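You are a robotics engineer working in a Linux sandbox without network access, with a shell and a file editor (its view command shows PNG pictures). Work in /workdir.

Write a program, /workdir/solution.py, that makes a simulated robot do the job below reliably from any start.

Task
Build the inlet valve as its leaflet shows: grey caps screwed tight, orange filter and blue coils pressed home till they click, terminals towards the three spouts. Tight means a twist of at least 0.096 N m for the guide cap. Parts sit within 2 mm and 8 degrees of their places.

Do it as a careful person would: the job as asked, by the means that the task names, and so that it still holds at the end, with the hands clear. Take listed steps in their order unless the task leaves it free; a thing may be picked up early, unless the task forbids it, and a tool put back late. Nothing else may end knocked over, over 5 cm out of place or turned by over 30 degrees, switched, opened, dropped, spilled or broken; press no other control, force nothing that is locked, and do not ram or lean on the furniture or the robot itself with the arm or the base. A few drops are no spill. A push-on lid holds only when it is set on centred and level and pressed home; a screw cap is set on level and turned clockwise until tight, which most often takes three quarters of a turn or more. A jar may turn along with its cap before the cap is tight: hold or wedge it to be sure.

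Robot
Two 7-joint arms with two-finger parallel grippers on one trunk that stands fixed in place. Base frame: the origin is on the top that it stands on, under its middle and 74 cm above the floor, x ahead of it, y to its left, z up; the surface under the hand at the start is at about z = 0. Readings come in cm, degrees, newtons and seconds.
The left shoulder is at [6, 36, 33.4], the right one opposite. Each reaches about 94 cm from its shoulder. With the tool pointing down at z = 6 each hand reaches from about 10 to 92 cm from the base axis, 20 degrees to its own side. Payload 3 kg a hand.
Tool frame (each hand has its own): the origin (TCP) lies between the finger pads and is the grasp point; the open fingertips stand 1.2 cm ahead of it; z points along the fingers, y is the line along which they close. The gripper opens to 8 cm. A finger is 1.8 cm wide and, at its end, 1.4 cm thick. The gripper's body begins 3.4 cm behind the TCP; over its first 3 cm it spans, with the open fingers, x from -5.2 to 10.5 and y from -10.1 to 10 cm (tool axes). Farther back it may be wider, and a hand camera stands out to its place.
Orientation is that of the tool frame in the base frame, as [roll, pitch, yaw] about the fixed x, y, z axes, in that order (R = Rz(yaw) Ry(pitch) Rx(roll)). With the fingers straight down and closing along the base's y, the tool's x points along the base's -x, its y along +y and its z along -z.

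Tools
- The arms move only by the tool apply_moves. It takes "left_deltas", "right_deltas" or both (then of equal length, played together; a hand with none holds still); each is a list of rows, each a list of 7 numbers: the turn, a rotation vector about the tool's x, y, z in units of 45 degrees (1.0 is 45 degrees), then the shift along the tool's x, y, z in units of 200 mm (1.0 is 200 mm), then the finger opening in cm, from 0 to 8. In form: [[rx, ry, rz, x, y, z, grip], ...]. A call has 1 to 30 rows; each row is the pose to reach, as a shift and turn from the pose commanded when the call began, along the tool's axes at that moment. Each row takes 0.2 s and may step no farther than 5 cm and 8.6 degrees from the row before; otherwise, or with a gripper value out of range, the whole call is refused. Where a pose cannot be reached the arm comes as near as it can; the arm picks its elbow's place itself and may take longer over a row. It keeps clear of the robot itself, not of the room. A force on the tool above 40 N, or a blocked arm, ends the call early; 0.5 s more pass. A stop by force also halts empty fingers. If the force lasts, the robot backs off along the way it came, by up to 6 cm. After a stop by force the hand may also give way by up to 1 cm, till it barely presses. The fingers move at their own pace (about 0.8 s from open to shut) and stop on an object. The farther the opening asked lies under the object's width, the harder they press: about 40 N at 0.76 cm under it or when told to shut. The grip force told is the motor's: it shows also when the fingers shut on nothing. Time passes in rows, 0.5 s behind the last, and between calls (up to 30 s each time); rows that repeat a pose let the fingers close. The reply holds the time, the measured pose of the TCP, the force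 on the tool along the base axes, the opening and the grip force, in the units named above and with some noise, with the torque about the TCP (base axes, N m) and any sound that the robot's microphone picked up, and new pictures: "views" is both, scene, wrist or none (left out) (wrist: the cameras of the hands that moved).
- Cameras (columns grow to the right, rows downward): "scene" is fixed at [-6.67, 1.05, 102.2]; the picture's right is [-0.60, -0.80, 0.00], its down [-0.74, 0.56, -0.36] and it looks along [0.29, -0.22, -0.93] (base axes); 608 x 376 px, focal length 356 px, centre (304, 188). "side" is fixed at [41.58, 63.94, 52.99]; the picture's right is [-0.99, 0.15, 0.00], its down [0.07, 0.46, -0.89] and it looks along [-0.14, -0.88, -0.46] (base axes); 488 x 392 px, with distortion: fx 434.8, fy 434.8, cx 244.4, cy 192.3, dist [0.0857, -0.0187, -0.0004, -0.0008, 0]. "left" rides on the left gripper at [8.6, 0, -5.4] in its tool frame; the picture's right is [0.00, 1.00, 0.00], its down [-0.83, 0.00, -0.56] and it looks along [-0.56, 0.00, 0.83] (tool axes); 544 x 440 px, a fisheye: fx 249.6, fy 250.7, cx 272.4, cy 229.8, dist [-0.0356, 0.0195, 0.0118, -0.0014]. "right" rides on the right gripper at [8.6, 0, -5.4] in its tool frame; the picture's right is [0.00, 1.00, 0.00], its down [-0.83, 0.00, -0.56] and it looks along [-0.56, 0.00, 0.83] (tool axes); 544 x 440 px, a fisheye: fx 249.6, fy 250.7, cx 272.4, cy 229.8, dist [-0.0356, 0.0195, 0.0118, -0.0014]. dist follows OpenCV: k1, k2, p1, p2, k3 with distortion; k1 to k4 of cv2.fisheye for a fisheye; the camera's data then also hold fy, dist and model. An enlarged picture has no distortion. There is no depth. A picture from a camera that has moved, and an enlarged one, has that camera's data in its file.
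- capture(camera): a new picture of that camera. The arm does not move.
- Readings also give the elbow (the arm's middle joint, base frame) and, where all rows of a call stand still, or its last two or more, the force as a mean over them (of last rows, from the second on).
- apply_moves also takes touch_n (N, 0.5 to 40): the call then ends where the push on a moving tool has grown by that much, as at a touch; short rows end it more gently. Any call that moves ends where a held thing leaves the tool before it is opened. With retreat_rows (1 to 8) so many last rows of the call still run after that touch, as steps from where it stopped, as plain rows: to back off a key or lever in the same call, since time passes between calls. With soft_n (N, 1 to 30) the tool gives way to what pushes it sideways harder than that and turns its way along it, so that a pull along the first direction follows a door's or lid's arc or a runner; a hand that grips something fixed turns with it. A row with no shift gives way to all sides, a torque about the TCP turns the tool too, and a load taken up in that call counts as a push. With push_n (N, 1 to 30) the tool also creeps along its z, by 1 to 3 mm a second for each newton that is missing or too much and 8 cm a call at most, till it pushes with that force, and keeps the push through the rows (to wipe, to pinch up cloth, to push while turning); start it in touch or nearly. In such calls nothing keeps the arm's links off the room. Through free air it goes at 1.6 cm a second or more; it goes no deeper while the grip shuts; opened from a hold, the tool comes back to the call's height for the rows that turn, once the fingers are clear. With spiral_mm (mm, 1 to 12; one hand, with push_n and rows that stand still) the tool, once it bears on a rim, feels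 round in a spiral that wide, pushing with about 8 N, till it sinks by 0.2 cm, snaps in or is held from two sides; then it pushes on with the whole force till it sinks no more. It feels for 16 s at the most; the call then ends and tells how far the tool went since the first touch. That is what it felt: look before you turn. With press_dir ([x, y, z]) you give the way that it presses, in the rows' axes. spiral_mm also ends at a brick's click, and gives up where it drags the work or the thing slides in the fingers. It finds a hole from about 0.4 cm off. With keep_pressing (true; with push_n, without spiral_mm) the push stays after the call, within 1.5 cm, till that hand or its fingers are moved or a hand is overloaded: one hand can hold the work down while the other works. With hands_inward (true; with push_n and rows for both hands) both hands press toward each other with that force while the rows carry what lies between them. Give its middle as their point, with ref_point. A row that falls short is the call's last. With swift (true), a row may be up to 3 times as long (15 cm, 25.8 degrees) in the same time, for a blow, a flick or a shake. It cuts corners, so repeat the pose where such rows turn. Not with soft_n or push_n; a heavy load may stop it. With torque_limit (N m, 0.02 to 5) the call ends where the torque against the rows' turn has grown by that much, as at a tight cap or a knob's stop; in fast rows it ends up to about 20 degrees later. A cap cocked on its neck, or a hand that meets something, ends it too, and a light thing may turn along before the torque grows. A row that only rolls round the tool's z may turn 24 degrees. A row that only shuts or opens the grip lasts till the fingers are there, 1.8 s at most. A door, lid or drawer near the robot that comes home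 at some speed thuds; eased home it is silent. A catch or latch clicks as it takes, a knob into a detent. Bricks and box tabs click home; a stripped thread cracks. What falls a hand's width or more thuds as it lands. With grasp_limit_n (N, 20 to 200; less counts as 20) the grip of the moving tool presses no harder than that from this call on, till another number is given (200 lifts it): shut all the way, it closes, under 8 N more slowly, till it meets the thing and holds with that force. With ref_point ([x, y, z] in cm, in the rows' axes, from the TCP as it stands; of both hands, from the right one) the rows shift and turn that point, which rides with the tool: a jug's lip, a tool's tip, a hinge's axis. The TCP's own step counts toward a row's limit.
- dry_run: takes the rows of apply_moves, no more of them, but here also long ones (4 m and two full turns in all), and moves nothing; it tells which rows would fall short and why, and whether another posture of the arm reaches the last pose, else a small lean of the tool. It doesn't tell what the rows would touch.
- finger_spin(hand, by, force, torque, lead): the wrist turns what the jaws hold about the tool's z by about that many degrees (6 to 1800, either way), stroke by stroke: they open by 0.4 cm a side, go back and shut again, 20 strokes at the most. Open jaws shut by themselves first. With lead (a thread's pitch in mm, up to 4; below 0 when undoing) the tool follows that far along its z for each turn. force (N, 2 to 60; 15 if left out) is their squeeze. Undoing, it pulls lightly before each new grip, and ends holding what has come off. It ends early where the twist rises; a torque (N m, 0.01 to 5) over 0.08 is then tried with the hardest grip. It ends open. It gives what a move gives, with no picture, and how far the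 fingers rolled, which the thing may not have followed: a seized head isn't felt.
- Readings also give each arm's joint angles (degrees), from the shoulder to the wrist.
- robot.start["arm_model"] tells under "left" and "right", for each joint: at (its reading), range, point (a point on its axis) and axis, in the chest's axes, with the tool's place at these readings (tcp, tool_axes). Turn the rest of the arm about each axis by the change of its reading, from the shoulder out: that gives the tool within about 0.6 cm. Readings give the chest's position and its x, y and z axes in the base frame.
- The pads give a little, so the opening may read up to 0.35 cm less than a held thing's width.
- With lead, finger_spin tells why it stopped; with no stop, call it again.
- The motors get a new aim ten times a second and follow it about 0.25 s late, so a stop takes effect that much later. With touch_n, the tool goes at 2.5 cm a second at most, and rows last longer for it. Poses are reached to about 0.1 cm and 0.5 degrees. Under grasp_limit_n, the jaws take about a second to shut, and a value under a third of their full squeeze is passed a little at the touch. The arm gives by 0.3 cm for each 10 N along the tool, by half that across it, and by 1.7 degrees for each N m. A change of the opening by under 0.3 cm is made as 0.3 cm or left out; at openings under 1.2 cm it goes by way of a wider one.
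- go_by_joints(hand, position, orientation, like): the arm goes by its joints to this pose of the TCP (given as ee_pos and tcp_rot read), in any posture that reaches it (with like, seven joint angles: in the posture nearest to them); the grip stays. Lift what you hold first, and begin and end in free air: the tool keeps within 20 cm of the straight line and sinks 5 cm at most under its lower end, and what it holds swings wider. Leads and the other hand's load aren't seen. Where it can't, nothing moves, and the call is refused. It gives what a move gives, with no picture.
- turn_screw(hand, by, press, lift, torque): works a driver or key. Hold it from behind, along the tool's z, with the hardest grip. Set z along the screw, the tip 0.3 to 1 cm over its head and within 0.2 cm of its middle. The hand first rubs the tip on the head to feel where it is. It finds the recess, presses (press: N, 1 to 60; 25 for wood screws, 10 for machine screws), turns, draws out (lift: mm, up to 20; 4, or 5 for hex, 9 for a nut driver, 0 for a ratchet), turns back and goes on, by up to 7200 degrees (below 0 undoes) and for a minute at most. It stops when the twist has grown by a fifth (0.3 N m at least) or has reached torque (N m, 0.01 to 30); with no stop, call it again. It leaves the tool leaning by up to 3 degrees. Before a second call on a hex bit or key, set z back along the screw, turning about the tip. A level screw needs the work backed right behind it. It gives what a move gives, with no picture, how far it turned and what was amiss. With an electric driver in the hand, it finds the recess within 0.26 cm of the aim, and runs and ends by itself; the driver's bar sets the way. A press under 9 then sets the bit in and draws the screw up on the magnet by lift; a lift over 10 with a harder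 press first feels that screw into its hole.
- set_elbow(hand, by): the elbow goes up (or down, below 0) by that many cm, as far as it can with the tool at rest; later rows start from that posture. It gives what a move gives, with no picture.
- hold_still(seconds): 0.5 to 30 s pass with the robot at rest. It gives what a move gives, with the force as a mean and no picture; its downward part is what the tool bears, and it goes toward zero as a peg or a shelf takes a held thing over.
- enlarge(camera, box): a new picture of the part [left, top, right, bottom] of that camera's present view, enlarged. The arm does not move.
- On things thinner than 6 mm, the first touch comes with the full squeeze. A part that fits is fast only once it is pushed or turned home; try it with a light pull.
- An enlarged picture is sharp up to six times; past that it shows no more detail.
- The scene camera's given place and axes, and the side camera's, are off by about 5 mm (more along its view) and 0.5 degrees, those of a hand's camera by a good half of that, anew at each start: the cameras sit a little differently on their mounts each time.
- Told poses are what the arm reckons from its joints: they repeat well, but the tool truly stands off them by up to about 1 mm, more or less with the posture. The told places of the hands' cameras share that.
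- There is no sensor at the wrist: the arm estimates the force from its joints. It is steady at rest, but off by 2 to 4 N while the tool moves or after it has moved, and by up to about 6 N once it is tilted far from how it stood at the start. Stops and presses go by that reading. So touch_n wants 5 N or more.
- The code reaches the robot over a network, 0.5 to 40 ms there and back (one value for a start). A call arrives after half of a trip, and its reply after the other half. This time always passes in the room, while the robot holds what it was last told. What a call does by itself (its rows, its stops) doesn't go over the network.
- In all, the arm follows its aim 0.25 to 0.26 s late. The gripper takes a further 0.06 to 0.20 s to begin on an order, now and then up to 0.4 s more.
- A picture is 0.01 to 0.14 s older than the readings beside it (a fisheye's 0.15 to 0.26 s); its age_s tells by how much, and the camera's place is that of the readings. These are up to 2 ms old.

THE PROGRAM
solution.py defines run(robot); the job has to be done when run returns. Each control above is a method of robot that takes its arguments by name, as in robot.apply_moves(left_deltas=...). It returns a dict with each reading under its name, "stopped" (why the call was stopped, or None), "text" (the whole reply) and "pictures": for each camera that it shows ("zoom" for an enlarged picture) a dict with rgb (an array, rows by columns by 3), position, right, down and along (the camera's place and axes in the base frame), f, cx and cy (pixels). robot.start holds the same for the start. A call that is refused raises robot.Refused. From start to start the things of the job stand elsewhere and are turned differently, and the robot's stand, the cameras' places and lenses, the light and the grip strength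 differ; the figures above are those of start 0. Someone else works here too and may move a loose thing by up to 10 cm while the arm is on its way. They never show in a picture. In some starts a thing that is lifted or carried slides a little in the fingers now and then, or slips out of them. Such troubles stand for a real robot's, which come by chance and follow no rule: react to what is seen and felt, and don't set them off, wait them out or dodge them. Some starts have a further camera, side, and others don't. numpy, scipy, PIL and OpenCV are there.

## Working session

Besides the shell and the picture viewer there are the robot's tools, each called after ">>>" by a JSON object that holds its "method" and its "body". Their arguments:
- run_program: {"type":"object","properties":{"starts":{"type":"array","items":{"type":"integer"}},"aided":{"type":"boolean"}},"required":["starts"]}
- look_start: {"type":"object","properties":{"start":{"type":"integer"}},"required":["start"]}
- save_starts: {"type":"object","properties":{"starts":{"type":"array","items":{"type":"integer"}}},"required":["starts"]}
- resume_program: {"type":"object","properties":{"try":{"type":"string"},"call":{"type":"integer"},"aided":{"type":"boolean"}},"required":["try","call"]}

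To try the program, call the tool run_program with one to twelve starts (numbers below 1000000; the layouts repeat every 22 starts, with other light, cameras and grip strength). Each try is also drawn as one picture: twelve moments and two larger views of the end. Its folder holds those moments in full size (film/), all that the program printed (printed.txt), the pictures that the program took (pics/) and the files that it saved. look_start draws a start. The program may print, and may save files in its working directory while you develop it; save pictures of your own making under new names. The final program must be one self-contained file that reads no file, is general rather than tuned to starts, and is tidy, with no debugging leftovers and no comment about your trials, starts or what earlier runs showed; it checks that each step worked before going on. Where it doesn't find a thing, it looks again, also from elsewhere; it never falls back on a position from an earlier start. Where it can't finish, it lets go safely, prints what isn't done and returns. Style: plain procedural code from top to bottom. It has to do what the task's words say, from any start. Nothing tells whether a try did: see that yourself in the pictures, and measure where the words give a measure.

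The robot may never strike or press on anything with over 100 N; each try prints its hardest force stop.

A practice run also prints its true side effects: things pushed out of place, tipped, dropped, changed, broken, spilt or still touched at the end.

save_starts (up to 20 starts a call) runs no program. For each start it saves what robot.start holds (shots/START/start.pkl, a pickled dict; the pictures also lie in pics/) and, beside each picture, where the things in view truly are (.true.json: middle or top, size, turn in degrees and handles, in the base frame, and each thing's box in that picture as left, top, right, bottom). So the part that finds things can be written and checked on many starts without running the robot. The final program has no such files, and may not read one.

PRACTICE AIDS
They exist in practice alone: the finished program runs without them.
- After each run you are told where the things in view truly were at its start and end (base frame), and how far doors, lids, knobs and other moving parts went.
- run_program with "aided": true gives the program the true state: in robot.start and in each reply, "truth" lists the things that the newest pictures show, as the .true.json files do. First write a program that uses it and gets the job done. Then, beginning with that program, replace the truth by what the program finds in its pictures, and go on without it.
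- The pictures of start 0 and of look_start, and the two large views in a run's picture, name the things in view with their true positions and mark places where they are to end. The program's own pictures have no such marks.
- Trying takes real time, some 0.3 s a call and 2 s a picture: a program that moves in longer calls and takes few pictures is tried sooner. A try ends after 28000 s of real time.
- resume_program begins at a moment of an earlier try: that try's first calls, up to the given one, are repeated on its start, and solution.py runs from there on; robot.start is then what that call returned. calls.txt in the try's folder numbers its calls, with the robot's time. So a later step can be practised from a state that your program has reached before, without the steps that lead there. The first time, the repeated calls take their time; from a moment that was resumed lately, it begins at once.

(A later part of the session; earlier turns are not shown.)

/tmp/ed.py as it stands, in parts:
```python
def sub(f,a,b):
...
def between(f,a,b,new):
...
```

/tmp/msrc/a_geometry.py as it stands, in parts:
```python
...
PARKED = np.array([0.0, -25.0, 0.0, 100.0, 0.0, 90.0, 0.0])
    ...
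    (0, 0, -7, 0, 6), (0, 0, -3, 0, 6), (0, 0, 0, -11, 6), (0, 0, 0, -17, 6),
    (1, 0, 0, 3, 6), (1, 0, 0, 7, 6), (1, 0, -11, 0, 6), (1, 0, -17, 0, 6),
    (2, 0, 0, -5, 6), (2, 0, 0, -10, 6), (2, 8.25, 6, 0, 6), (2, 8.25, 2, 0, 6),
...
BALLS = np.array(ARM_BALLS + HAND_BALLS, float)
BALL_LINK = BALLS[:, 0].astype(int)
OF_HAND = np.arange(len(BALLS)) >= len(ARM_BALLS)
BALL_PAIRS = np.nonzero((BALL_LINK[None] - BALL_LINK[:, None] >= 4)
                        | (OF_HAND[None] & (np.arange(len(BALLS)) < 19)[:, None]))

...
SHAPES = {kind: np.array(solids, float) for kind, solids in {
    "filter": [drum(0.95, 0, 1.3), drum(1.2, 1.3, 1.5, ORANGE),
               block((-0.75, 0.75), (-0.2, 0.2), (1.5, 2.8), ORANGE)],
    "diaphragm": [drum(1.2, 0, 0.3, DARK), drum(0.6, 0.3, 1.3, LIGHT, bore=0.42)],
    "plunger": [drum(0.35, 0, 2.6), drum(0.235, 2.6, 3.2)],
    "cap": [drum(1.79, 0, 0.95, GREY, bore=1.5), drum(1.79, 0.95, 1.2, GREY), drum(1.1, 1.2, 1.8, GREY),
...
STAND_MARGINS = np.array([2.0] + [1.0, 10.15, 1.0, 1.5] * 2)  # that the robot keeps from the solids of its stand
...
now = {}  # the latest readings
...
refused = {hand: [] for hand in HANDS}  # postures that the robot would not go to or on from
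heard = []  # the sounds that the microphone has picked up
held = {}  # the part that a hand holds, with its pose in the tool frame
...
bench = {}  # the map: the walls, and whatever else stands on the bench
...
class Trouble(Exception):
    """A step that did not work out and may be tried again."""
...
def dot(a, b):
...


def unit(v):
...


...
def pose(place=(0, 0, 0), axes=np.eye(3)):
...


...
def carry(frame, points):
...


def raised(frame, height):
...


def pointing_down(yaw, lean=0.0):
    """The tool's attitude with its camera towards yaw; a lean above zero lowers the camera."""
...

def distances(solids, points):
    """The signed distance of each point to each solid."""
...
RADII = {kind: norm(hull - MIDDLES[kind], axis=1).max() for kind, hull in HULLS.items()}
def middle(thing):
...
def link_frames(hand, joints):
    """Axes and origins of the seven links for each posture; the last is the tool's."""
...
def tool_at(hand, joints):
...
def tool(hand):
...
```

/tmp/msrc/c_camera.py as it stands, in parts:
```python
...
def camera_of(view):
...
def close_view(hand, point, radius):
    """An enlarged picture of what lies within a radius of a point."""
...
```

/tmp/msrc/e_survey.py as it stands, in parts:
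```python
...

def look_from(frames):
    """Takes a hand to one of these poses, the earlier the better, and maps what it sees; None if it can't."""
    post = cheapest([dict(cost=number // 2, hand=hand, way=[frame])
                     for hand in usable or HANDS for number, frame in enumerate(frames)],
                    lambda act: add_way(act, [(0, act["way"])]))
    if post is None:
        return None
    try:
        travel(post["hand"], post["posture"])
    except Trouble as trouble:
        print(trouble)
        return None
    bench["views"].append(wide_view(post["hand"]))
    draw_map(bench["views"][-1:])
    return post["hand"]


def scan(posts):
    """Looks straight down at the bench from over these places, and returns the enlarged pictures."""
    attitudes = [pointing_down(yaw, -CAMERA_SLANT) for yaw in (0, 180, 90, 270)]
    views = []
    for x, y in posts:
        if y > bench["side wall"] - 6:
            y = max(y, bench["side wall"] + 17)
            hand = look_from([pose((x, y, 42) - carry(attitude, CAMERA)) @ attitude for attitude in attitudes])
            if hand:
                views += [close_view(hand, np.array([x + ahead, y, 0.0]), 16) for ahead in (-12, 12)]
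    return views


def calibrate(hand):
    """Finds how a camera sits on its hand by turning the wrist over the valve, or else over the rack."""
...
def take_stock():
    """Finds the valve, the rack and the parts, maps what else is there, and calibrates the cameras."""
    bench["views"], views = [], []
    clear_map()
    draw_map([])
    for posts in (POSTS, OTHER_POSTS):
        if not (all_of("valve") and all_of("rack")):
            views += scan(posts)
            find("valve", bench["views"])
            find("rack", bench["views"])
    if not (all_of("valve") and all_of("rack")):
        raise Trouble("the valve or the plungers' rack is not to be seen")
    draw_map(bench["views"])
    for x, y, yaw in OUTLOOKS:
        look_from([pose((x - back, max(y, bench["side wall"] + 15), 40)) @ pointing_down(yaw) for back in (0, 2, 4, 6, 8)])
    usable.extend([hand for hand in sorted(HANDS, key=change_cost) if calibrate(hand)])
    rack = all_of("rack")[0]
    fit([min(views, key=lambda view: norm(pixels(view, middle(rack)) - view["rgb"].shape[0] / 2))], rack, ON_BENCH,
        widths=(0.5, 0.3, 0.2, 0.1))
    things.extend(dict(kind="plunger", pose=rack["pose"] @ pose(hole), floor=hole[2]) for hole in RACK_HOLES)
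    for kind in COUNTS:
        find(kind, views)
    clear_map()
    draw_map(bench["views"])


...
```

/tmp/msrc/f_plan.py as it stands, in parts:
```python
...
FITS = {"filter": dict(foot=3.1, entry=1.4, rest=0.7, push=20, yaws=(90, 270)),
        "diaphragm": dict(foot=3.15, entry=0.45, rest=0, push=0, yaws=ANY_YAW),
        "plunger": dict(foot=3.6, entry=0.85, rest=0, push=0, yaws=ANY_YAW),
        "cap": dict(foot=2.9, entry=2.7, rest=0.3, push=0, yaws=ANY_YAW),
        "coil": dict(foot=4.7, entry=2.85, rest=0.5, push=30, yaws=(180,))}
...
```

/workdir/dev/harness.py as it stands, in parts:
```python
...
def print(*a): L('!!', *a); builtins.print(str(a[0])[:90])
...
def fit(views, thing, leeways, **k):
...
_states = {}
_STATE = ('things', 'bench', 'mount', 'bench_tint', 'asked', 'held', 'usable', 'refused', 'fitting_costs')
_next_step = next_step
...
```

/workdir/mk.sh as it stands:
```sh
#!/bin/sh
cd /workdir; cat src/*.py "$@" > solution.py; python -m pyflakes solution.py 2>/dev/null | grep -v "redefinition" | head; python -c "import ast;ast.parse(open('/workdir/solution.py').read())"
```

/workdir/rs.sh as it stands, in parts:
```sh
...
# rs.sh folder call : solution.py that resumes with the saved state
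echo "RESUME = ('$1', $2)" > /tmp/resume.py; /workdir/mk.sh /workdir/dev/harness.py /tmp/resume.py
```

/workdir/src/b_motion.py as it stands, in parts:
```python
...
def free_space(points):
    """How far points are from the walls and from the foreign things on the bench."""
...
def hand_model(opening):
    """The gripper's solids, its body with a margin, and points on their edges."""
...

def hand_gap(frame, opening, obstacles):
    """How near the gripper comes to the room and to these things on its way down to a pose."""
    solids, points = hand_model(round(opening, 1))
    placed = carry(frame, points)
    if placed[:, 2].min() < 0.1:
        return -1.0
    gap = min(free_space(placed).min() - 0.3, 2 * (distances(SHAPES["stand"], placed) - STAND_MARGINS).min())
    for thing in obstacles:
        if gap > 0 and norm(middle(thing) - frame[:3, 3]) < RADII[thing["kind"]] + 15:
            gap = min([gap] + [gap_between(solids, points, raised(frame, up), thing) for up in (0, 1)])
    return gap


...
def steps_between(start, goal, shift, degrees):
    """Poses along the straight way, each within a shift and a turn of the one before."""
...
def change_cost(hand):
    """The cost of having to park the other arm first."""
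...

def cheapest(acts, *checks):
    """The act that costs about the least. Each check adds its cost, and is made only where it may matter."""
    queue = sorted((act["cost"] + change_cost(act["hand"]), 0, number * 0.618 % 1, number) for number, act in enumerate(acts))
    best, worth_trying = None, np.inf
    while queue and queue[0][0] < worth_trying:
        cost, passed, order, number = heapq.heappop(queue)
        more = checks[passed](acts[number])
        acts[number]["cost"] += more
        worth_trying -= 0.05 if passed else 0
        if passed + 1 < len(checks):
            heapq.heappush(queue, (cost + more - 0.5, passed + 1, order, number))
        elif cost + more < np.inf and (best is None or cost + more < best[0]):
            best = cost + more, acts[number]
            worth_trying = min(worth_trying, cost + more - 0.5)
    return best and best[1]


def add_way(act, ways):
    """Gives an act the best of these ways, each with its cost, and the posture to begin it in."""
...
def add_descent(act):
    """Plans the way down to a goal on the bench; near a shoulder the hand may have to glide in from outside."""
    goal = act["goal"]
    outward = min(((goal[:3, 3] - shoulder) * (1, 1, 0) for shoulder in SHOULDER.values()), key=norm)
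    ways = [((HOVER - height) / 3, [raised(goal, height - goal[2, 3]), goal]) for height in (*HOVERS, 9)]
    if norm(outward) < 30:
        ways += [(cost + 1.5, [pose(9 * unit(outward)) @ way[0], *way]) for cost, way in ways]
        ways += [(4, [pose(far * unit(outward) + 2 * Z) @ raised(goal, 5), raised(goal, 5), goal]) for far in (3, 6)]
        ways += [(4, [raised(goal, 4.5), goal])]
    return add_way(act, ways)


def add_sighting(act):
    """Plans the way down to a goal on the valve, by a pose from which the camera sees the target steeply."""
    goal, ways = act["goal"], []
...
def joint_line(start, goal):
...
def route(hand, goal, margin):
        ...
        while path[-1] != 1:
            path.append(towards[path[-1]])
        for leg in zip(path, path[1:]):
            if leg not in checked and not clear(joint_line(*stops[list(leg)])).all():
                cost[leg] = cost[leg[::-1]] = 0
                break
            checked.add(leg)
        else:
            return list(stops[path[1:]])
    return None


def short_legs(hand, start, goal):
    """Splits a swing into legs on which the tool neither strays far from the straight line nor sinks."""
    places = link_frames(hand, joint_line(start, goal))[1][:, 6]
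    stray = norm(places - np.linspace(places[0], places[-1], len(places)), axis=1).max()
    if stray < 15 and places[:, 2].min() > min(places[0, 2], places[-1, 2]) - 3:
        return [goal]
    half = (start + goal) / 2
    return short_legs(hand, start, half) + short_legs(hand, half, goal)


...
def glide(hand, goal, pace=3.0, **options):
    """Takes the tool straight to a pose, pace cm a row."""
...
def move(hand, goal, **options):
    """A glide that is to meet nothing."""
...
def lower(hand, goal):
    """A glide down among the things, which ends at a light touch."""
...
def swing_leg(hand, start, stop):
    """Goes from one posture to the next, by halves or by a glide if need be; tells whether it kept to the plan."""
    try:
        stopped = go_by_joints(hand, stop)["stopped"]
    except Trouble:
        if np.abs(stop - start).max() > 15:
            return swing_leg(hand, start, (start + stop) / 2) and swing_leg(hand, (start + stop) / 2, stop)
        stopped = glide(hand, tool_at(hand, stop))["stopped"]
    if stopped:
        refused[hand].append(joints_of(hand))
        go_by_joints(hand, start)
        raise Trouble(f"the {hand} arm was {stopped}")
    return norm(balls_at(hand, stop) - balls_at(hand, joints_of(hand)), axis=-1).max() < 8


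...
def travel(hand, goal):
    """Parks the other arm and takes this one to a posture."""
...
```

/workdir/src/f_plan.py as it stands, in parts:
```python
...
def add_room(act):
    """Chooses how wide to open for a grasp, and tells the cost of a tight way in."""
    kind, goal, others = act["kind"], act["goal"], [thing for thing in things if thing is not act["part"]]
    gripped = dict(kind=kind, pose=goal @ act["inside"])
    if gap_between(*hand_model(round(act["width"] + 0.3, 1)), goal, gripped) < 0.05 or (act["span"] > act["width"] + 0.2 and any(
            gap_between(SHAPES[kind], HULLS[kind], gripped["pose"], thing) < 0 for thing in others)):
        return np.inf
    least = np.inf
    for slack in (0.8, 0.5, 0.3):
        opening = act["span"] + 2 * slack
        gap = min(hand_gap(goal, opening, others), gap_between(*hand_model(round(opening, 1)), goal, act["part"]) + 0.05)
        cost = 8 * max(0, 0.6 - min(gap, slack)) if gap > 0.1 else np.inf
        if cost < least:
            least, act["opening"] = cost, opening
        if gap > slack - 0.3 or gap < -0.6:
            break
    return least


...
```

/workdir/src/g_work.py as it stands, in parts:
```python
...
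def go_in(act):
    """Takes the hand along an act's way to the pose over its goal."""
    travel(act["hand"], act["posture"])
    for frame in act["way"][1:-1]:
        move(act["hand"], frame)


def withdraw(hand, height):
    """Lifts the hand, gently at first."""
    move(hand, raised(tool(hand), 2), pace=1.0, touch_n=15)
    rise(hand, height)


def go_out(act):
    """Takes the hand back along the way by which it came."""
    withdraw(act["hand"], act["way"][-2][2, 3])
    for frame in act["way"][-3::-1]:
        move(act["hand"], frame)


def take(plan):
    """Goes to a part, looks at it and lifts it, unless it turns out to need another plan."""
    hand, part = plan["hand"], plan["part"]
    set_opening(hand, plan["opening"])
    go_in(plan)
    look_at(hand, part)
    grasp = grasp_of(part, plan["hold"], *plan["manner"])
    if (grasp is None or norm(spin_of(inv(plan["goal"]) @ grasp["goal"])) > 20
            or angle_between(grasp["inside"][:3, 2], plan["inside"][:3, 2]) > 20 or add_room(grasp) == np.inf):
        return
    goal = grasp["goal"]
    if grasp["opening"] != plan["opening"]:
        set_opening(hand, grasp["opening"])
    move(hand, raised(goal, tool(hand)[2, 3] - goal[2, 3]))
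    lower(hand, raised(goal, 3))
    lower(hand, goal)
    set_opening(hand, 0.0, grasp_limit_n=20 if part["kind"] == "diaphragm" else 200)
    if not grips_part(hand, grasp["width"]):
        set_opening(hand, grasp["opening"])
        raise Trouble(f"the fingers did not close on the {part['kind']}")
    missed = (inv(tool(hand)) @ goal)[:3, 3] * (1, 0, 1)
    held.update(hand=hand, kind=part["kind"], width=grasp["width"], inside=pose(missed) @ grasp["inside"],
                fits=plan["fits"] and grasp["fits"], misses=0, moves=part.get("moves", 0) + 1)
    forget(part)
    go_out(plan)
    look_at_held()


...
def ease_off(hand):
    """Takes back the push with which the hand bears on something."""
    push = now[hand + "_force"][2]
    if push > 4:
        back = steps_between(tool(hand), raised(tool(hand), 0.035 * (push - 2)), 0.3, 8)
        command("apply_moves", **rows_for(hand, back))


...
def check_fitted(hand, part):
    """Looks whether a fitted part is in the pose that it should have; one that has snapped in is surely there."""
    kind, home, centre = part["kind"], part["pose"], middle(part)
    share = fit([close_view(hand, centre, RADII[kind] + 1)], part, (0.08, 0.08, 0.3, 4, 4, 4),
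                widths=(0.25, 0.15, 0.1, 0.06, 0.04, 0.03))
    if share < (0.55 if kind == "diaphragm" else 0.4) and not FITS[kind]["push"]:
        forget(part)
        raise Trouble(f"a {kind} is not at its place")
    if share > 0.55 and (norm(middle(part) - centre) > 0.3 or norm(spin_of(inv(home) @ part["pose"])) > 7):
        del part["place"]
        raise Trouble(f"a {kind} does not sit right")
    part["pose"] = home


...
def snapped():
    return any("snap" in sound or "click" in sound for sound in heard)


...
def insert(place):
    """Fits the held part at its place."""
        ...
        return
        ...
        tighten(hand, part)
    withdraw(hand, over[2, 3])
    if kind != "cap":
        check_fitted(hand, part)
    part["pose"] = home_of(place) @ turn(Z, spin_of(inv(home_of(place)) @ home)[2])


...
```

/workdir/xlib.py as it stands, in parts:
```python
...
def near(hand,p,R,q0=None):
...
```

```bash
cd /workdir
cat > /tmp/e.py <<'E'
exec(open('/workdir/dev/ed.py').read())
sub('src/a_geometry.py','''(1, 0, 0, 3, 6), (1, 0, 0, 7, 6),''','''(1, 0, 0, 3, 6), (1, 0, 0, 7, 7),''')
sub('src/a_geometry.py','''BALL_PAIRS = np.nonzero((BALL_LINK[None] - BALL_LINK[:, None] >= 4)
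                        | (OF_HAND[None] & (np.arange(len(BALLS)) < 19)[:, None]))''','''BALL_PAIRS = np.array([(first, second) for first, second in product(range(len(BALLS)), repeat=2)
                       if BALL_LINK[second] - BALL_LINK[first] >= (3 if first == 5 else 4) or first < 19 and OF_HAND[second]]).T''')
sub('src/a_geometry.py','''heard = []''','''unfinished = []  # the goals that a hand has set out for without getting its work there done
heard = []''')
sub('src/b_motion.py','''def cheapest(acts, *checks):
    """The act that costs about the least. Each check adds its cost, and is made only where it may matter."""
    queue = sorted((act["cost"] + change_cost(act["hand"]), 0, number * 0.618 % 1, number) for number, act in enumerate(acts))
''','''def repeat_cost(act):
    """The cost of an act for being like those that did not work."""
    return 4 * sum((np.abs(act["goal"] - goal) < (0.3, 0.3, 0.3, 1.5)).all() for goal in unfinished) if "goal" in act else 0


def cheapest(acts, *checks):
    """The act that costs about the least. Each check adds its cost, and is made only where it may matter."""
    queue = sorted((act["cost"] + change_cost(act["hand"]) + repeat_cost(act), 0, number * 0.618 % 1, number)
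                   for number, act in enumerate(acts))
''')
sub('src/b_motion.py','''    gap = min(free_space(placed).min() - 0.3, 2 * (distances(SHAPES["stand"], placed) - STAND_MARGINS).min())
''','''    gap = min(free_space(placed).min() - 0.3, 2 * stand_gap(placed))
''')
sub('src/b_motion.py','''def hand_gap(frame''','''def stand_gap(points):
    return (distances(SHAPES["stand"], points) - STAND_MARGINS).min()


def hand_gap(frame''')
sub('src/b_motion.py','''        ways += [(4, [raised(goal, 4.5), goal])]
    return add_way(act, ways)''','''        ways += [(4, [raised(goal, 4.5), goal])]
    if norm(outward) < 24:
        points = hand_model(round(act.get("opening", 4), 1))[1]
        ways = [(cost, way) for cost, way in ways if all(
            stand_gap(carry(frame, points)) > 0.05 for leg in zip(way, way[1:]) for frame in steps_between(*leg, 2, 30))]
    return add_way(act, ways) if ways else np.inf''')
sub('src/b_motion.py','''    """Splits a swing into legs on which the tool neither strays far from the straight line nor sinks."""
    places = link_frames(hand, joint_line(start, goal))[1][:, 6]
    stray = norm(places - np.linspace(places[0], places[-1], len(places)), axis=1).max()
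    if stray < 15 and''','''    """Splits a swing into legs on which the tool neither strays far from the straight line nor sinks.

    High up the robot may end a leg in a posture of its own choice, so that the legs are kept very short there.
    """
    places = link_frames(hand, joint_line(start, goal))[1][:, 6]
    stray = norm(places - np.linspace(places[0], places[-1], len(places)), axis=1).max()
    sure = places[-1, 2] < 42 or np.abs(goal - start)[:6].max() < 11 or goal is PARKED
    if sure and stray < 15 and''')
sub('src/b_motion.py','''        stopped = glide(hand, tool_at(hand, stop))["stopped"]
''','''        refused[hand].append(stop)
        stopped = glide(hand, tool_at(hand, stop))["stopped"]
''')
sub('src/b_motion.py','''            return list(stops[path[1:]])''','''            return [*stops[path[1:-1]], goal]''')
sub('src/f_plan.py','''        opening = act["span"] + 2 * slack
''','''        opening = min(8.0, act["span"] + 2 * slack)
''')
sub('src/g_work.py','''    travel(act["hand"], act["posture"])
    for frame in act["way"][1:-1]:''','''    unfinished.append(act["goal"])
    travel(act["hand"], act["posture"])
    for frame in act["way"][1:-1]:''')
sub('src/g_work.py','''        move(act["hand"], frame)


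def take(plan)''','''        move(act["hand"], frame)
    unfinished.pop()


def take(plan)''')
sub('src/g_work.py','''    """Takes back the push with which the hand bears on something."""
    push = now[hand + "_force"][2]
    if push > 4:
        back = steps_between(tool(hand), raised(tool(hand), 0.035 * (push - 2)), 0.3, 8)''','''    """Takes back most of the push with which the hand bears on something; a pull would undo a catch."""
    push = now[hand + "_force"][2]
    if push > 10:
        back = steps_between(tool(hand), raised(tool(hand), 0.03 * (push - 7)), 0.3, 8)''')
sub('src/g_work.py','''    return any("snap" in sound or "click" in sound for sound in heard)''','''    """Whether a catch was heard to take, and not to let go again."""
    sounds = " ".join(heard)
    return max(sounds.rfind("snap"), sounds.rfind("click")) > sounds.rfind("pop")''')
sub('src/g_work.py','''    share = fit([close_view(hand, centre, RADII[kind] + 1)], part, (0.08, 0.08, 0.3, 4, 4, 4),
                widths=(0.25, 0.15, 0.1, 0.06, 0.04, 0.03))
''','''    view = close_view(hand, centre, RADII[kind] + 1)
    share = fit([view], part, (0.08, 0.08, 0.3, 4, 4, 4), widths=(0.25, 0.15, 0.1, 0.06, 0.04, 0.03))
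    off, sight = middle(part) - centre, unit(centre - camera_of(view)[:3, 3])
''')
sub('src/g_work.py','''(norm(middle(part) - centre) > 0.3 or norm''','''(norm(off - 0.6 * dot(off, sight) * sight) > 0.3 or norm''')
sub('src/g_work.py','''    withdraw(hand, over[2, 3])
    if kind != "cap":''','''    withdraw(hand, over[2, 3])
    if FITS[kind]["push"] and not snapped():
        del part["place"]
        raise Trouble(f"the {kind} has come loose again")
    if kind != "cap":''')
sub('src/e_survey.py','''def look_from(frames):''','''def attempted(step, *arguments):
    """The result of a step, which is tried again after a trouble; None if it keeps failing."""
    for _ in range(3):
        try:
            return step(*arguments)
        except Trouble as trouble:
            print(trouble)
    return None


def look_from(frames):''')
sub('src/e_survey.py','''    try:
        travel(post["hand"], post["posture"])
    except Trouble as trouble:
        print(trouble)
        return None
''','''    travel(post["hand"], post["posture"])
''')
sub('src/e_survey.py','''hand = look_from([pose(''','''hand = attempted(look_from, [pose(''')
sub('src/e_survey.py','''        look_from([pose((x - back, max(y, bench["side wall"] + 15), 40)) @ pointing_down(yaw) for back in (0, 2, 4, 6, 8)])''','''        y = max(y, bench["side wall"] + 15)
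        attempted(look_from, [pose((x - back, y, 40)) @ pointing_down(yaw) for back in (0, 2, 4, 6, 8)])''')
sub('src/e_survey.py','''if calibrate(hand)])''','''if attempted(calibrate, hand)])''')
sub('dev/harness.py',"'refused', 'fitting_costs')","'refused', 'fitting_costs', 'unfinished')")
E
python /tmp/e.py; ./mk.sh dev/harness.py; cat dev/mk2.sh; cat dev/mock.py
```

```text
#!/bin/bash
# run the mock on the given layouts, two at a time
cd /workdir; export OMP_NUM_THREADS=1 OPENBLAS_NUM_THREADS=1; mkdir -p /tmp/mock; rm -rf /tmp/msrc; cp -r src /tmp/msrc; export SRC=/tmp/msrc
printf '%s\n' "$@" | xargs -P2 -I{} sh -c 'timeout 500 python dev/mock.py {} > /tmp/mock/{}.txt 2>&1'
for n in "$@"; do cat /tmp/mock/$n.txt | tr '\n' ' ' | cut -c1-600; echo; done | grep .
"""kinematic mock with true perception: python dev/mock.py starts..."""
import sys,time,pickle,glob,os
G=globals()
exec(compile(''.join(open(f).read() for f in sorted(glob.glob(os.environ.get('SRC','/workdir/src')+'/*.py'))),'src','exec'),G)
np.set_printoptions(precision=1,suppress=True,linewidth=200)
ROWS=pickle.load(open('/workdir/dev/layouts.pkl','rb')); KINDS={'ragm':'diaphragm',' cap':'cap','coil':'coil','lter':'filter'}
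RY={r[0]:r[4] for r in ROWS}
def prepare(n):
    n=int(n); m=n if n<16 else next(k for k in range(16) if RY[k]==RY[n])
    a,b=pickle.load(open(f'/workdir/dev/stock{m}.pkl','rb')); things[:]=a; bench.clear(); bench.update(b); fitting_costs.clear(); ease_at.cache_clear()
    for h in HANDS: refused[h].clear()
    bench['side wall']=RY[n]-58; g=map_grid(1); H=bench['heights']
    if 'real' not in bench:
        D=ndimage.distance_transform_edt(H>0); ry=RY[n]
        H=np.where(g[...,1]>ry+6,np.minimum(H,5+1.8*D),np.minimum(H,1+3.5*D))
    bench["distance"]=ndimage.distance_transform_edt(H[...,None]<=np.arange(MAP_CELLS[2]))-.5
    if n>15:
        things[:]=[t for t in things if t['kind'] in('valve','rack','plunger')]
        for r in ROWS:
            if r[0]==n:
                k=KINDS[r[1]]; A=turn(Z,r[6]+YAW0[k])@turn(Y,110.5 if r[5]>100 else r[5]); things.append(dict(kind=k,pose=resting(k,A,r[2:4]),floor=0.))
YAW0={'diaphragm':0,'cap':0,'coil':270,'filter':0}
def clipped(h,q,g):
    for _ in range(12):
        q,e=follow(h,q,g)
        if leeway(q)>=0: break
        q=np.clip(q,*LIMITS.T); e=norm(tool_at(h,q)[:3,3]-g[:3,3])
    return q,e
class R:
    class Refused(Exception): pass
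    def put(s,hand,q):
        T=tool_at(hand,q); return {hand+'_joint angles':list(q),hand+'_ee_pos':T[:3,3],hand+'_tcp_rot':Rotation.from_matrix(T[:3,:3]).as_euler('xyz',degrees=True),'stopped':None,hand+'_force':[0,0,0],hand+'_opening':2,'text':''}
    def apply_moves(s,**k):
        for h in HANDS:
            if h+'_deltas' in k:
                T=tool(h); q=joints_of(h)[None]; assert len(k[h+'_deltas'])<=30
                for r in k[h+'_deltas']: q,e=clipped(h,q,T@pose(np.array(r[3:6])*20)@turn(np.array(r[:3]),45))
                if e>.1 or leeway(q)<0: print('[SHORT]',e,q,end='')
                return s.put(h,q[0])
    def go_by_joints(s,hand,position,orientation,like): s.legs+=1; return s.put(hand,np.array(like))
    def hold_still(s,**k): return {'text':''}
def fake():
    G.update(look_at=lambda h,p:None,grips_part=lambda h,w:True,look_at_held=lambda:1,seen_shift=lambda h,p:np.eye(4),tighten=lambda h,c:c.update(tight=True),check_fitted=lambda h,p:True,look_for=lambda k:sys.exit(print('LOST',k)))
    t=take; pp=plan_put_down
    def take2(p):
        lean=np.degrees(np.arcsin(-p['goal'][2,0]))
        if not(p['fits'] and p['cost']<6): print(f"{p['kind'][:3]}{p['hand'][0].upper()}{p['cost']:.0f}"+('' if p['fits'] else f"*({p['hold']},{lean:.0f}"+(f",s{p['manner'][1]}" if p['manner'][1] else '')+(f",{p['manner'][3:]}".replace(' ','') if p['manner'][3:]!=((0,0),(0,0)) else '')+')')+('' if p['way'][-2][2,3]>13 else f"h{p['way'][-2][2,3]:.0f}")+'E'*(len(p['way'])>2)+(f"o{p['opening']-p['width']:.1f}" if p['opening']-p['width']<1.5 else ''),end=' ',flush=True)
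        t(p)
    def pp2():
        a=pp()
        if a: print(f">t{angle_between((a['goal']@held['inside'])[:3,2],Z):.0f}",end=' ')
        return a
    G.update(take=take2,plan_put_down=pp2,press_home=lambda h,g,k:glide(h,g) or 1,MOST_TROUBLES=2,MOST_STEPS=60)
def start(n):
    prepare(n); G['robot']=R(); robot.legs=0; held.clear(); usable[:]=HANDS
    for h in HANDS: now.update(robot.put(h,PARKED)); asked[h]=8
if __name__=='__main__':
    fake()
    for n in sys.argv[1:]:
        start(n); t0=time.process_time()
        choose_builder(); print('\n#',n,usable[0],end=': '); build(); print('| legs',robot.legs,f'{time.process_time()-t0:.0f}s',sum(bool(part_at(p)) for p in PLACES),[(t['kind'],middle(t)[:2].round(1).tolist()) for t in loose(next_place()[0])] if next_place() else '',end='')
```

```bash
cd /workdir; nproc; sed -i 's/for h in HANDS: refused\[h\].clear()/for h in HANDS: refused[h].clear(); unfinished.clear()/' dev/mock.py; timeout 550 dev/mk2.sh 5 7
```

```text
2
 # 5 left: coiR12*(1,-0,((0,0),(0,20))) >t5 filR3*(1,-0) >t10 filL7 the filter has come loose again the filter has come loose again the filter has come loose again | legs 32 100s 0 [('filter', [36.5, -33.5])]
 # 7 right: coiR12*(0,-40)E >t0 filL7*(2,30)E >t10 the filter has come loose again the filter has come loose again the filter has come loose again | legs 27 52s 0 [('filter', [36.8, -43.5])]
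```

```bash
cd /workdir; sed -i 's/G.update(look_at=lambda/G.update(snapped=lambda:True,look_at=lambda/' dev/mock.py; timeout 550 dev/mk2.sh 5 7
```

```text
 # 5 left: coiR12*(1,-0,((0,0),(0,20))) >t5 filR3*(1,-0) >t10 filL7 diaL6*(0,20)E >t0 capR7*(0,20) >t40 capR13*(0,-0) >t111 capR7*(0,20) >t41 capR21*(2,10) >t90 capL7*(0,-0) >t46 coiR10*(1,-0) >t0 there is no way to take a coil LOST coil 
 # 7 right: coiR12*(0,-40)E >t0 filL7*(2,30)E >t10 diaR5*(0,10) >t0 diaR6*(0,20)h9 >t0 pluR9h9 pluR9h9 capR6*(0,20) >t30 capR9*(0,-50) >t25 capR15*(0,10) >t110 capR7*(0,20) >t31 coiR13*(0,-10,s-15)h9 >t0 | legs 123 133s 13 
```

```bash
cd /workdir; cat > /tmp/e.py <<'E'
exec(open('/workdir/dev/ed.py').read())
sub('src/b_motion.py','''    if norm(outward) < 24:
        points = hand_model(round(act.get("opening", 4), 1))[1]
''','''    if norm(outward) < 24:
        opening = act.get("opening", 4)
        if "part" in act and goal[2, 2] > -0.9 and all(hand_gap(goal @ pose(-far * Z), opening, things) > 0.1 for far in (1.5, 3, 5)):
            ways += [(4, [goal @ pose(-far * Z), goal]) for far in (7, 10)]
        points = hand_model(round(opening, 1))[1]
''')
between('src/g_work.py','def withdraw(','    for frame in act["way"][-3::-1]','''def withdraw(hand, height, back=Z):
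    """Takes the hand back and up to a height, gently at first."""
    move(hand, pose(2 * back) @ tool(hand), pace=1.0, touch_n=15)
    if tool(hand)[2, 3] < height - 0.5:
        move(hand, pose(back * (height - tool(hand)[2, 3]) / back[2]) @ tool(hand))


def way_back(act):
    """The shift from an act's goal to the pose before it."""
    return act["way"][-2][:3, 3] - act["goal"][:3, 3]


def go_out(act):
    """Takes the hand back along the way by which it came."""
    withdraw(act["hand"], act["way"][-2][2, 3], unit(way_back(act)))
''')
sub('src/g_work.py','''    move(hand, raised(goal, tool(hand)[2, 3] - goal[2, 3]))
    lower(hand, raised(goal, 3))
''','''    move(hand, pose(way_back(plan)) @ goal)
    lower(hand, pose(3 * unit(way_back(plan))) @ goal)
''')
E
python /tmp/e.py; ./mk.sh dev/harness.py; sed -n '/^def withdraw/,/^def take/p' src/g_work.py; timeout 550 dev/mk2.sh 5 6
```

```text
def withdraw(hand, height, back=Z):
    """Takes the hand back and up to a height, gently at first."""
    move(hand, pose(2 * back) @ tool(hand), pace=1.0, touch_n=15)
    if tool(hand)[2, 3] < height - 0.5:
        move(hand, pose(back * (height - tool(hand)[2, 3]) / back[2]) @ tool(hand))


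def way_back(act):
    """The shift from an act's goal to the pose before it."""
    return act["way"][-2][:3, 3] - act["goal"][:3, 3]


def go_out(act):
    """Takes the hand back along the way by which it came."""
    withdraw(act["hand"], act["way"][-2][2, 3], unit(way_back(act)))
    for frame in act["way"][-3::-1]:
        move(act["hand"], frame)
    unfinished.pop()


def take(plan):
 # 5 left: coiR12*(1,-0,((0,0),(0,20))) >t5 coiR23*(0,-50,s-20,((1,0),(0,-20)))h9 >t8 filR3*(2,-0) >t5 diaL6*(0,20)E >t0 capR7*(0,20) >t40 capR13*(0,-0) >t111 capR7*(0,20) >t41 capR21*(2,10) >t90 capL7*(0,-0) >t110 capL5*(0,30) >t31 coiR10*(1,-0) >t0 | legs 135 178s 13 
 # 6 right: diaR15h6 diaR9*(0,10)h9 >t0 pluR8h9 capR7*(0,20)h12 >t35 capR6*(0,10) >t45 capR8*(0,10) >t35 coiR16h7 coiR2*(0,10) >t0 coiR5*(0,-30)o1.0 >t0 | legs 75 97s 13 
```

```bash
cd /workdir && wc -l src/* solution.py && ./mk.sh dev/harness.py && python -c "import ast;ast.parse(open('solution.py').read());print('ok')" && ls
```

```text
   333 src/a_geometry.py
   363 src/b_motion.py
    57 src/c_camera.py
   254 src/d_vision.py
   175 src/e_survey.py
   262 src/f_plan.py
   380 src/g_work.py
  1922 solution.py
  3746 total
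ok
c1.py
dev
e.py
ev.sh
kin.py
lg.sh
m1.py
m2.py
m3.py
m4.py
m5.py
meas.py
mk.sh
mont.py
pics
rs.sh
runs
shots
show.sh
solution.py
sph.py
src
start0
t1.py
t2.py
t3.py
t4.py
t5.py
t6.py
t7.py
t8.py
t9.py
tools.py
v
xlib.py
```

```bash
cd /workdir && cat src/g_work.py
```

```text
# ---------------------------------------------------------------- taking a part and setting it down

NEARBY = [(0, 0)] + [(0.3, yaw) for yaw in range(0, 360, 90)]


def look_at(hand, part):
    """Finds a loose part again from close by; one that is gone is forgotten."""
    kind, place = part["kind"], middle(part)
    view = close_view(hand, place, RADII[kind] + 2)
    if part["floor"]:
        score, part["pose"] = 1.0, best_fit(view, part, [turn(Z, yaw)[:3, 0] * far for far, yaw in NEARBY], ON_BENCH)[1]
    else:
        score, part["pose"] = search(view, kind, place, 1.5)
    share = fit([view], part, ON_BENCH if tilt_of(part) < 1 else (0.3, 0.3, 0.1, 4, 4, 8))
    if score < 0.5 or share < 0.4:
        forget(part)
        bench["last seen"] = place
        raise Trouble(f"a {kind} is no longer where it was")


def grips_part(hand, width):
    return 0.3 * width < now[hand + "_opening"] < width + 0.4 and now[hand + "_gripper_force"] > 1


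def go_in(act):
    """Takes the hand along an act's way to the pose over its goal."""
    unfinished.append(act["goal"])
    travel(act["hand"], act["posture"])
    for frame in act["way"][1:-1]:
        move(act["hand"], frame)


def withdraw(hand, height, back=Z):
    """Takes the hand back and up to a height, gently at first."""
    move(hand, pose(2 * back) @ tool(hand), pace=1.0, touch_n=15)
    if tool(hand)[2, 3] < height - 0.5:
        move(hand, pose(back * (height - tool(hand)[2, 3]) / back[2]) @ tool(hand))


def way_back(act):
    """The shift from an act's goal to the pose before it."""
    return act["way"][-2][:3, 3] - act["goal"][:3, 3]


def go_out(act):
    """Takes the hand back along the way by which it came."""
    withdraw(act["hand"], act["way"][-2][2, 3], unit(way_back(act)))
    for frame in act["way"][-3::-1]:
        move(act["hand"], frame)
    unfinished.pop()


def take(plan):
    """Goes to a part, looks at it and lifts it, unless it turns out to need another plan."""
    hand, part = plan["hand"], plan["part"]
    set_opening(hand, plan["opening"])
    go_in(plan)
    look_at(hand, part)
    grasp = grasp_of(part, plan["hold"], *plan["manner"])
    if (grasp is None or norm(spin_of(inv(plan["goal"]) @ grasp["goal"])) > 20
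            or angle_between(grasp["inside"][:3, 2], plan["inside"][:3, 2]) > 20 or add_room(grasp) == np.inf):
        return
    goal = grasp["goal"]
    if grasp["opening"] != plan["opening"]:
        set_opening(hand, grasp["opening"])
    move(hand, pose(way_back(plan)) @ goal)
    lower(hand, pose(3 * unit(way_back(plan))) @ goal)
    lower(hand, goal)
    set_opening(hand, 0.0, grasp_limit_n=20 if part["kind"] == "diaphragm" else 200)
    if not grips_part(hand, grasp["width"]):
        set_opening(hand, grasp["opening"])
        raise Trouble(f"the fingers did not close on the {part['kind']}")
    missed = (inv(tool(hand)) @ goal)[:3, 3] * (1, 0, 1)
    held.update(hand=hand, kind=part["kind"], width=grasp["width"], inside=pose(missed) @ grasp["inside"],
                fits=plan["fits"] and grasp["fits"], misses=0, moves=part.get("moves", 0) + 1)
    forget(part)
    go_out(plan)
    look_at_held()


def check_grip():
    hand, kind = held["hand"], held["kind"]
    if not grips_part(hand, held["width"]):
        bench["last seen"] = tool(hand)[:3, 3]
        held.clear()
        raise Trouble(f"the {kind} has left the fingers")


def look_at_held():
    """Sees whether the part is still in the fingers, and whether it has slid in them."""
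    let_settle()
    check_grip()
    hand, kind = held["hand"], held["kind"]
    frame = tool(hand)
    squashed = frame @ np.diag([1, now[hand + "_opening"] / held["width"] if kind == "diaphragm" else 1, 1, 1])
    part = dict(kind=kind, pose=squashed @ held["inside"])
    view = close_view(hand, middle(part), RADII[kind] + 0.8)
    across = unit(np.cross(frame[:3, 1], middle(part) - camera_of(view)[:3, 3]))
    share, seen = best_fit(view, part, [across * slide for slide in (0, 0.25, -0.25, 0.5, -0.5)],
                           (0.12, 0.03, 0.12, 0.5, 3, 0.5), axes=frame[:3, :3])
    seen = inv(squashed) @ seen
    slide = (carry(seen, MIDDLES[kind]) - carry(held["inside"], MIDDLES[kind])) * (1, 0, 1)
    swivel = spin_of(seen @ inv(held["inside"]))[1]
    if share > 0.4 and (abs(dot(frame[:3, :3] @ slide, across)) > 0.13 or abs(swivel) > 3):
        centre = pose(carry(held["inside"], MIDDLES[kind]))
        held["inside"] = pose(slide) @ centre @ turn(Y, swivel) @ inv(centre) @ held["inside"]


def ease_off(hand):
    """Takes back most of the push with which the hand bears on something; a pull would undo a catch."""
    push = now[hand + "_force"][2]
    if push > 10:
        back = steps_between(tool(hand), raised(tool(hand), 0.03 * (push - 7)), 0.3, 8)
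        command("apply_moves", **rows_for(hand, back))


def let_go():
    """Opens the fingers, and returns the part's kind and pose."""
    hand = held["hand"]
    part = dict(kind=held["kind"], pose=tool(hand) @ held["inside"])
    ease_off(hand)
    set_opening(hand, held["width"] + RELEASE)
    held.clear()
    return part


def set_down():
    """Stands the held part on a free spot of the bench."""
    act = plan_put_down()
    if act is None:
        raise Trouble(f"there is no room to set the {held['kind']} down")
    hand, goal = act["hand"], act["goal"]
    go_in(act)
    lower(hand, raised(goal, 2))
    look_at_held()
    glide(hand, raised(goal, -0.3), pace=0.15, touch_n=6)
    width, moves = held["width"], held["moves"]
    part = let_go()
    things.append(dict(settled(part["kind"], part["pose"]), moves=moves))
    set_opening(hand, min(8.0, max(width + 2, 2 * HALVES[part["kind"]][1] + 1)))
    move(hand, tool(hand) @ pose(-2 * Z), pace=1.0)
    go_out(act)


# ---------------------------------------------------------------- fitting a part

TWIST = 0.15  # in N m, at which a cap is taken to be tight; 0.096 is asked for
PITCH = 2  # of a cap's thread, in mm
LEAST_TURN, MOST_TURN = 270, 1080  # that a cap takes till it is tight


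def check_fitted(hand, part):
    """Looks whether a fitted part is in the pose that it should have; one that has snapped in is surely there."""
    kind, home, centre = part["kind"], part["pose"], middle(part)
    view = close_view(hand, centre, RADII[kind] + 1)
    share = fit([view], part, (0.08, 0.08, 0.3, 4, 4, 4), widths=(0.25, 0.15, 0.1, 0.06, 0.04, 0.03))
    off, sight = middle(part) - centre, unit(centre - camera_of(view)[:3, 3])
    if share < (0.55 if kind == "diaphragm" else 0.4) and not FITS[kind]["push"]:
        forget(part)
        raise Trouble(f"a {kind} is not at its place")
    if share > 0.55 and (norm(off - 0.6 * dot(off, sight) * sight) > 0.3 or norm(spin_of(inv(home) @ part["pose"])) > 7):
        del part["place"]
        raise Trouble(f"a {kind} does not sit right")
    part["pose"] = home


def seen_shift(hand, place):
    """How far from its reckoned position a place of the valve is seen to be; what belongs under it is checked."""
    kind, x, y = place
    under = part_at(({"plunger": "diaphragm", "cap": "plunger", "coil": "cap"}.get(kind), x, y))
    if kind in ("plunger", "cap") and not part_at(place):
        check_fitted(hand, under)
    guide = under if kind in ("plunger", "coil") else all_of("valve")[0]
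    reckoned, target = guide["pose"], home_of(place)[:3, 3]
    share = fit([close_view(hand, target, 2.8)], guide, (0.15, 0.15, 0.05, 0.1, 0.1, 0.1))
    shift, guide["pose"] = carry(guide["pose"] @ inv(reckoned), target) - target, reckoned
    if share < 0.3:
        raise Trouble(f"the place for the {kind} does not look as it should")
    return pose(shift)


def snapped():
    """Whether a catch was heard to take, and not to let go again."""
    sounds = " ".join(heard)
    return max(sounds.rfind("snap"), sounds.rfind("click")) > sounds.rfind("pop")


def press_home(hand, goal, kind):
    """Lowers the held part till it touches, feels for the hole if it is on the rim, pushes, and tells if it is in."""
    entry, rest, push = (FITS[kind][name] for name in ("entry", "rest", "push"))

    def left():
        return tool(hand)[2, 3] - goal[2, 3] - rest

    lower(hand, raised(goal, entry + 0.6))
    heard.clear()
    glide(hand, raised(goal, -0.3), pace=0.12, touch_n=6)
    for width in (3, 5):
        if left() > 0.22 and not snapped():
            stand(hand, 3, push_n=10, spiral_mm=width)
    if left() > 0.22 or not push:
        return left() <= 0.22
    for force in (push, 30):
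        if not snapped():
            stand(hand, 8, push_n=force)
    return snapped()


def stroke(hand, cap, way):
    """Gives a cap a part of a turn, clockwise if way is 1, and tells whether its twist has stopped the fingers."""
    start = tool(hand)
    reply = command("finger_spin", hand=hand, by=way * STROKE, force=60, torque=TWIST, lead=way * PITCH)
    cap["turned"] += way * abs(reply["fingers rolled"])
    set_opening(hand, max(now[hand + "_opening"], 1.8))
    move(hand, start)
    return "torque" in (reply["stopped"] or "") or "too hard" in (reply["stopped"] or "")


def tighten(hand, cap):
    """Turns a cap till it is tight, or till the arm needs another posture. One that jams at once is undone."""
    while not cap["tight"] and cap["turned"] < MOST_TURN:
        cap["tight"] = stroke(hand, cap, 1)
        if not glided(hand, joints_of(hand)[None], tool(hand), tool(hand) @ turn(Z, STROKE + 20))[1][0]:
            break
    if cap["tight"] and cap["turned"] < LEAST_TURN:
        for _ in range(LEAST_TURN // STROKE + 1):
            stroke(hand, cap, -1)
        del cap["place"]
        raise Trouble("the cap jams on its thread")
    if not cap["tight"] and cap["turned"] >= MOST_TURN:
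        del cap["place"]
        raise Trouble("the cap turns and does not get tight")


def return_to(cap):
    """Takes the fingers to a cap that is on its thread but not tight, and goes on turning it."""
    hand, grip = usable[0], grasp_of(cap, 0, 0)
    act = plan_fitting(hand, grip, cap["place"], [thing for thing in things if thing is not cap])
    if act is None:
        raise Trouble("there is no way to get at a cap")
    set_opening(hand, grip["width"] + 1.4)
    travel(hand, act["posture"])
    goal = seen_shift(hand, cap["place"]) @ act["goal"]
    move(hand, act["way"][1])
    lower(hand, raised(goal, 3))
    lower(hand, raised(goal, 0.2))
    tighten(hand, cap)
    withdraw(hand, act["way"][1][2, 3])


def insert(place):
    """Fits the held part at its place."""
    hand, kind = held["hand"], held["kind"]
    act = plan_fitting(hand, held, place, things)
    if act is None or held["misses"] > 1:
        held["fits"] = False
        return
    travel(hand, act["posture"])
    home, over = seen_shift(hand, place) @ act["home"], act["way"][1]
    move(hand, over)
    held["misses"] += 1
    lower(hand, raised(home @ inv(held["inside"]), FITS[kind]["entry"] + 1.2))
    look_at_held()
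    if not press_home(hand, home @ inv(held["inside"]), kind):
        raise Trouble(f"the {kind} does not go in")
    check_grip()
    let_go()
    part = dict(kind=kind, pose=home, floor=home[2, 3], place=place, turned=0, tight=kind != "cap")
    things.append(part)
    if kind == "cap":
        tighten(hand, part)
    withdraw(hand, over[2, 3])
    if FITS[kind]["push"] and not snapped():
        del part["place"]
        raise Trouble(f"the {kind} has come loose again")
    if kind != "cap":
        check_fitted(hand, part)
    part["pose"] = home_of(place) @ turn(Z, spin_of(inv(home_of(place)) @ home)[2])


# ---------------------------------------------------------------- the job

MOST_STEPS = 120
MOST_TROUBLES = 10


def endangered_parts():
    """The parts that the growing valve would put out of reach."""
    parts = [part for kind in FITS for part in loose(kind) if not part.get("safe")]
    for part in parts:
        part["safe"] = bool(when_due(part["kind"], plan_fetch, [part]))
    return [part for part in parts if not part["safe"]]


def plan_to_free(parts):
    """A grasp of one of these parts to set it out anew, or else of a part that is in the way of one."""
    around = [part for kind in FITS for part in loose(kind) if any(0 < norm(middle(part) - middle(one)) < 12 for one in parts)]
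    return plan_fetch(parts) or plan_fetch(parts, stretched=True) or plan_fetch(around)


def next_step(place):
    """Does the next thing that is needed to fill a place."""
    slack_caps = [cap for cap in all_of("cap") if "place" in cap and not cap["tight"]]
    if slack_caps:
        return_to(slack_caps[0])
        return
    if held:
        if held["fits"] and held["kind"] == place[0]:
            insert(place)
        else:
            set_down()
        return
    for kind in FITS:
        if len(all_of(kind)) < COUNTS[kind]:
            look_for(kind)
    due = [part for part in loose(place[0]) if part["floor"] > 2] or loose(place[0])
    plan = place == PLACES[0] and plan_to_free(endangered_parts()) or plan_direct(due, place) or plan_to_free(due)
    if plan is None:
        for part in due:
            forget(part)
        raise Trouble(f"there is no way to take a {place[0]}")
    take(plan)


def recover():
    """After a trouble: notes a part that has left the fingers, lets go of one that is fast, and lifts the hands."""
    command("hold_still", seconds=1)
    if held and not grips_part(held["hand"], held["width"]):
        bench["last seen"] = tool(held["hand"])[:3, 3]
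        held.clear()
    for hand in HANDS:
        for _ in range(2):
            if tool(hand)[2, 3] < HOVERS[-1] - 1:
                stopped = glide(hand, raised(tool(hand), HOVERS[-1] - tool(hand)[2, 3]), pace=1.0, touch_n=15)["stopped"]
                if stopped and held.get("hand") == hand:
                    part = let_go()
                    things.append(dict(part, floor=part["pose"][2, 3]))


def build():
    troubles = 0
    for _ in range(MOST_STEPS):
        place = next_place()
        if place is None or troubles > MOST_TROUBLES:
            return
        try:
            next_step(place)
        except Trouble as trouble:
            print(trouble)
            troubles += 1
            recover()


def finish():
    build()
    if held:
        set_down()
    for hand in HANDS:
        swing(hand, PARKED)


def run(given_robot):
    global robot
    robot = given_robot
    now.update(robot.start, settled=True)
    for hand in HANDS:
        asked[hand], mount[hand] = 8.0, np.eye(4)
        lenses[hand] = view_of(robot.start["pictures"][hand], hand)
    try:
        for hand in HANDS:
            rise(hand, 38)
        take_stock()
        choose_builder()
        finish()
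    except Trouble as trouble:
        print(trouble)
    missing = [place[0] for place in PLACES if not part_at(place)]
    print("Not fitted: " + ", ".join(missing) if missing else "The valve is built.")
```

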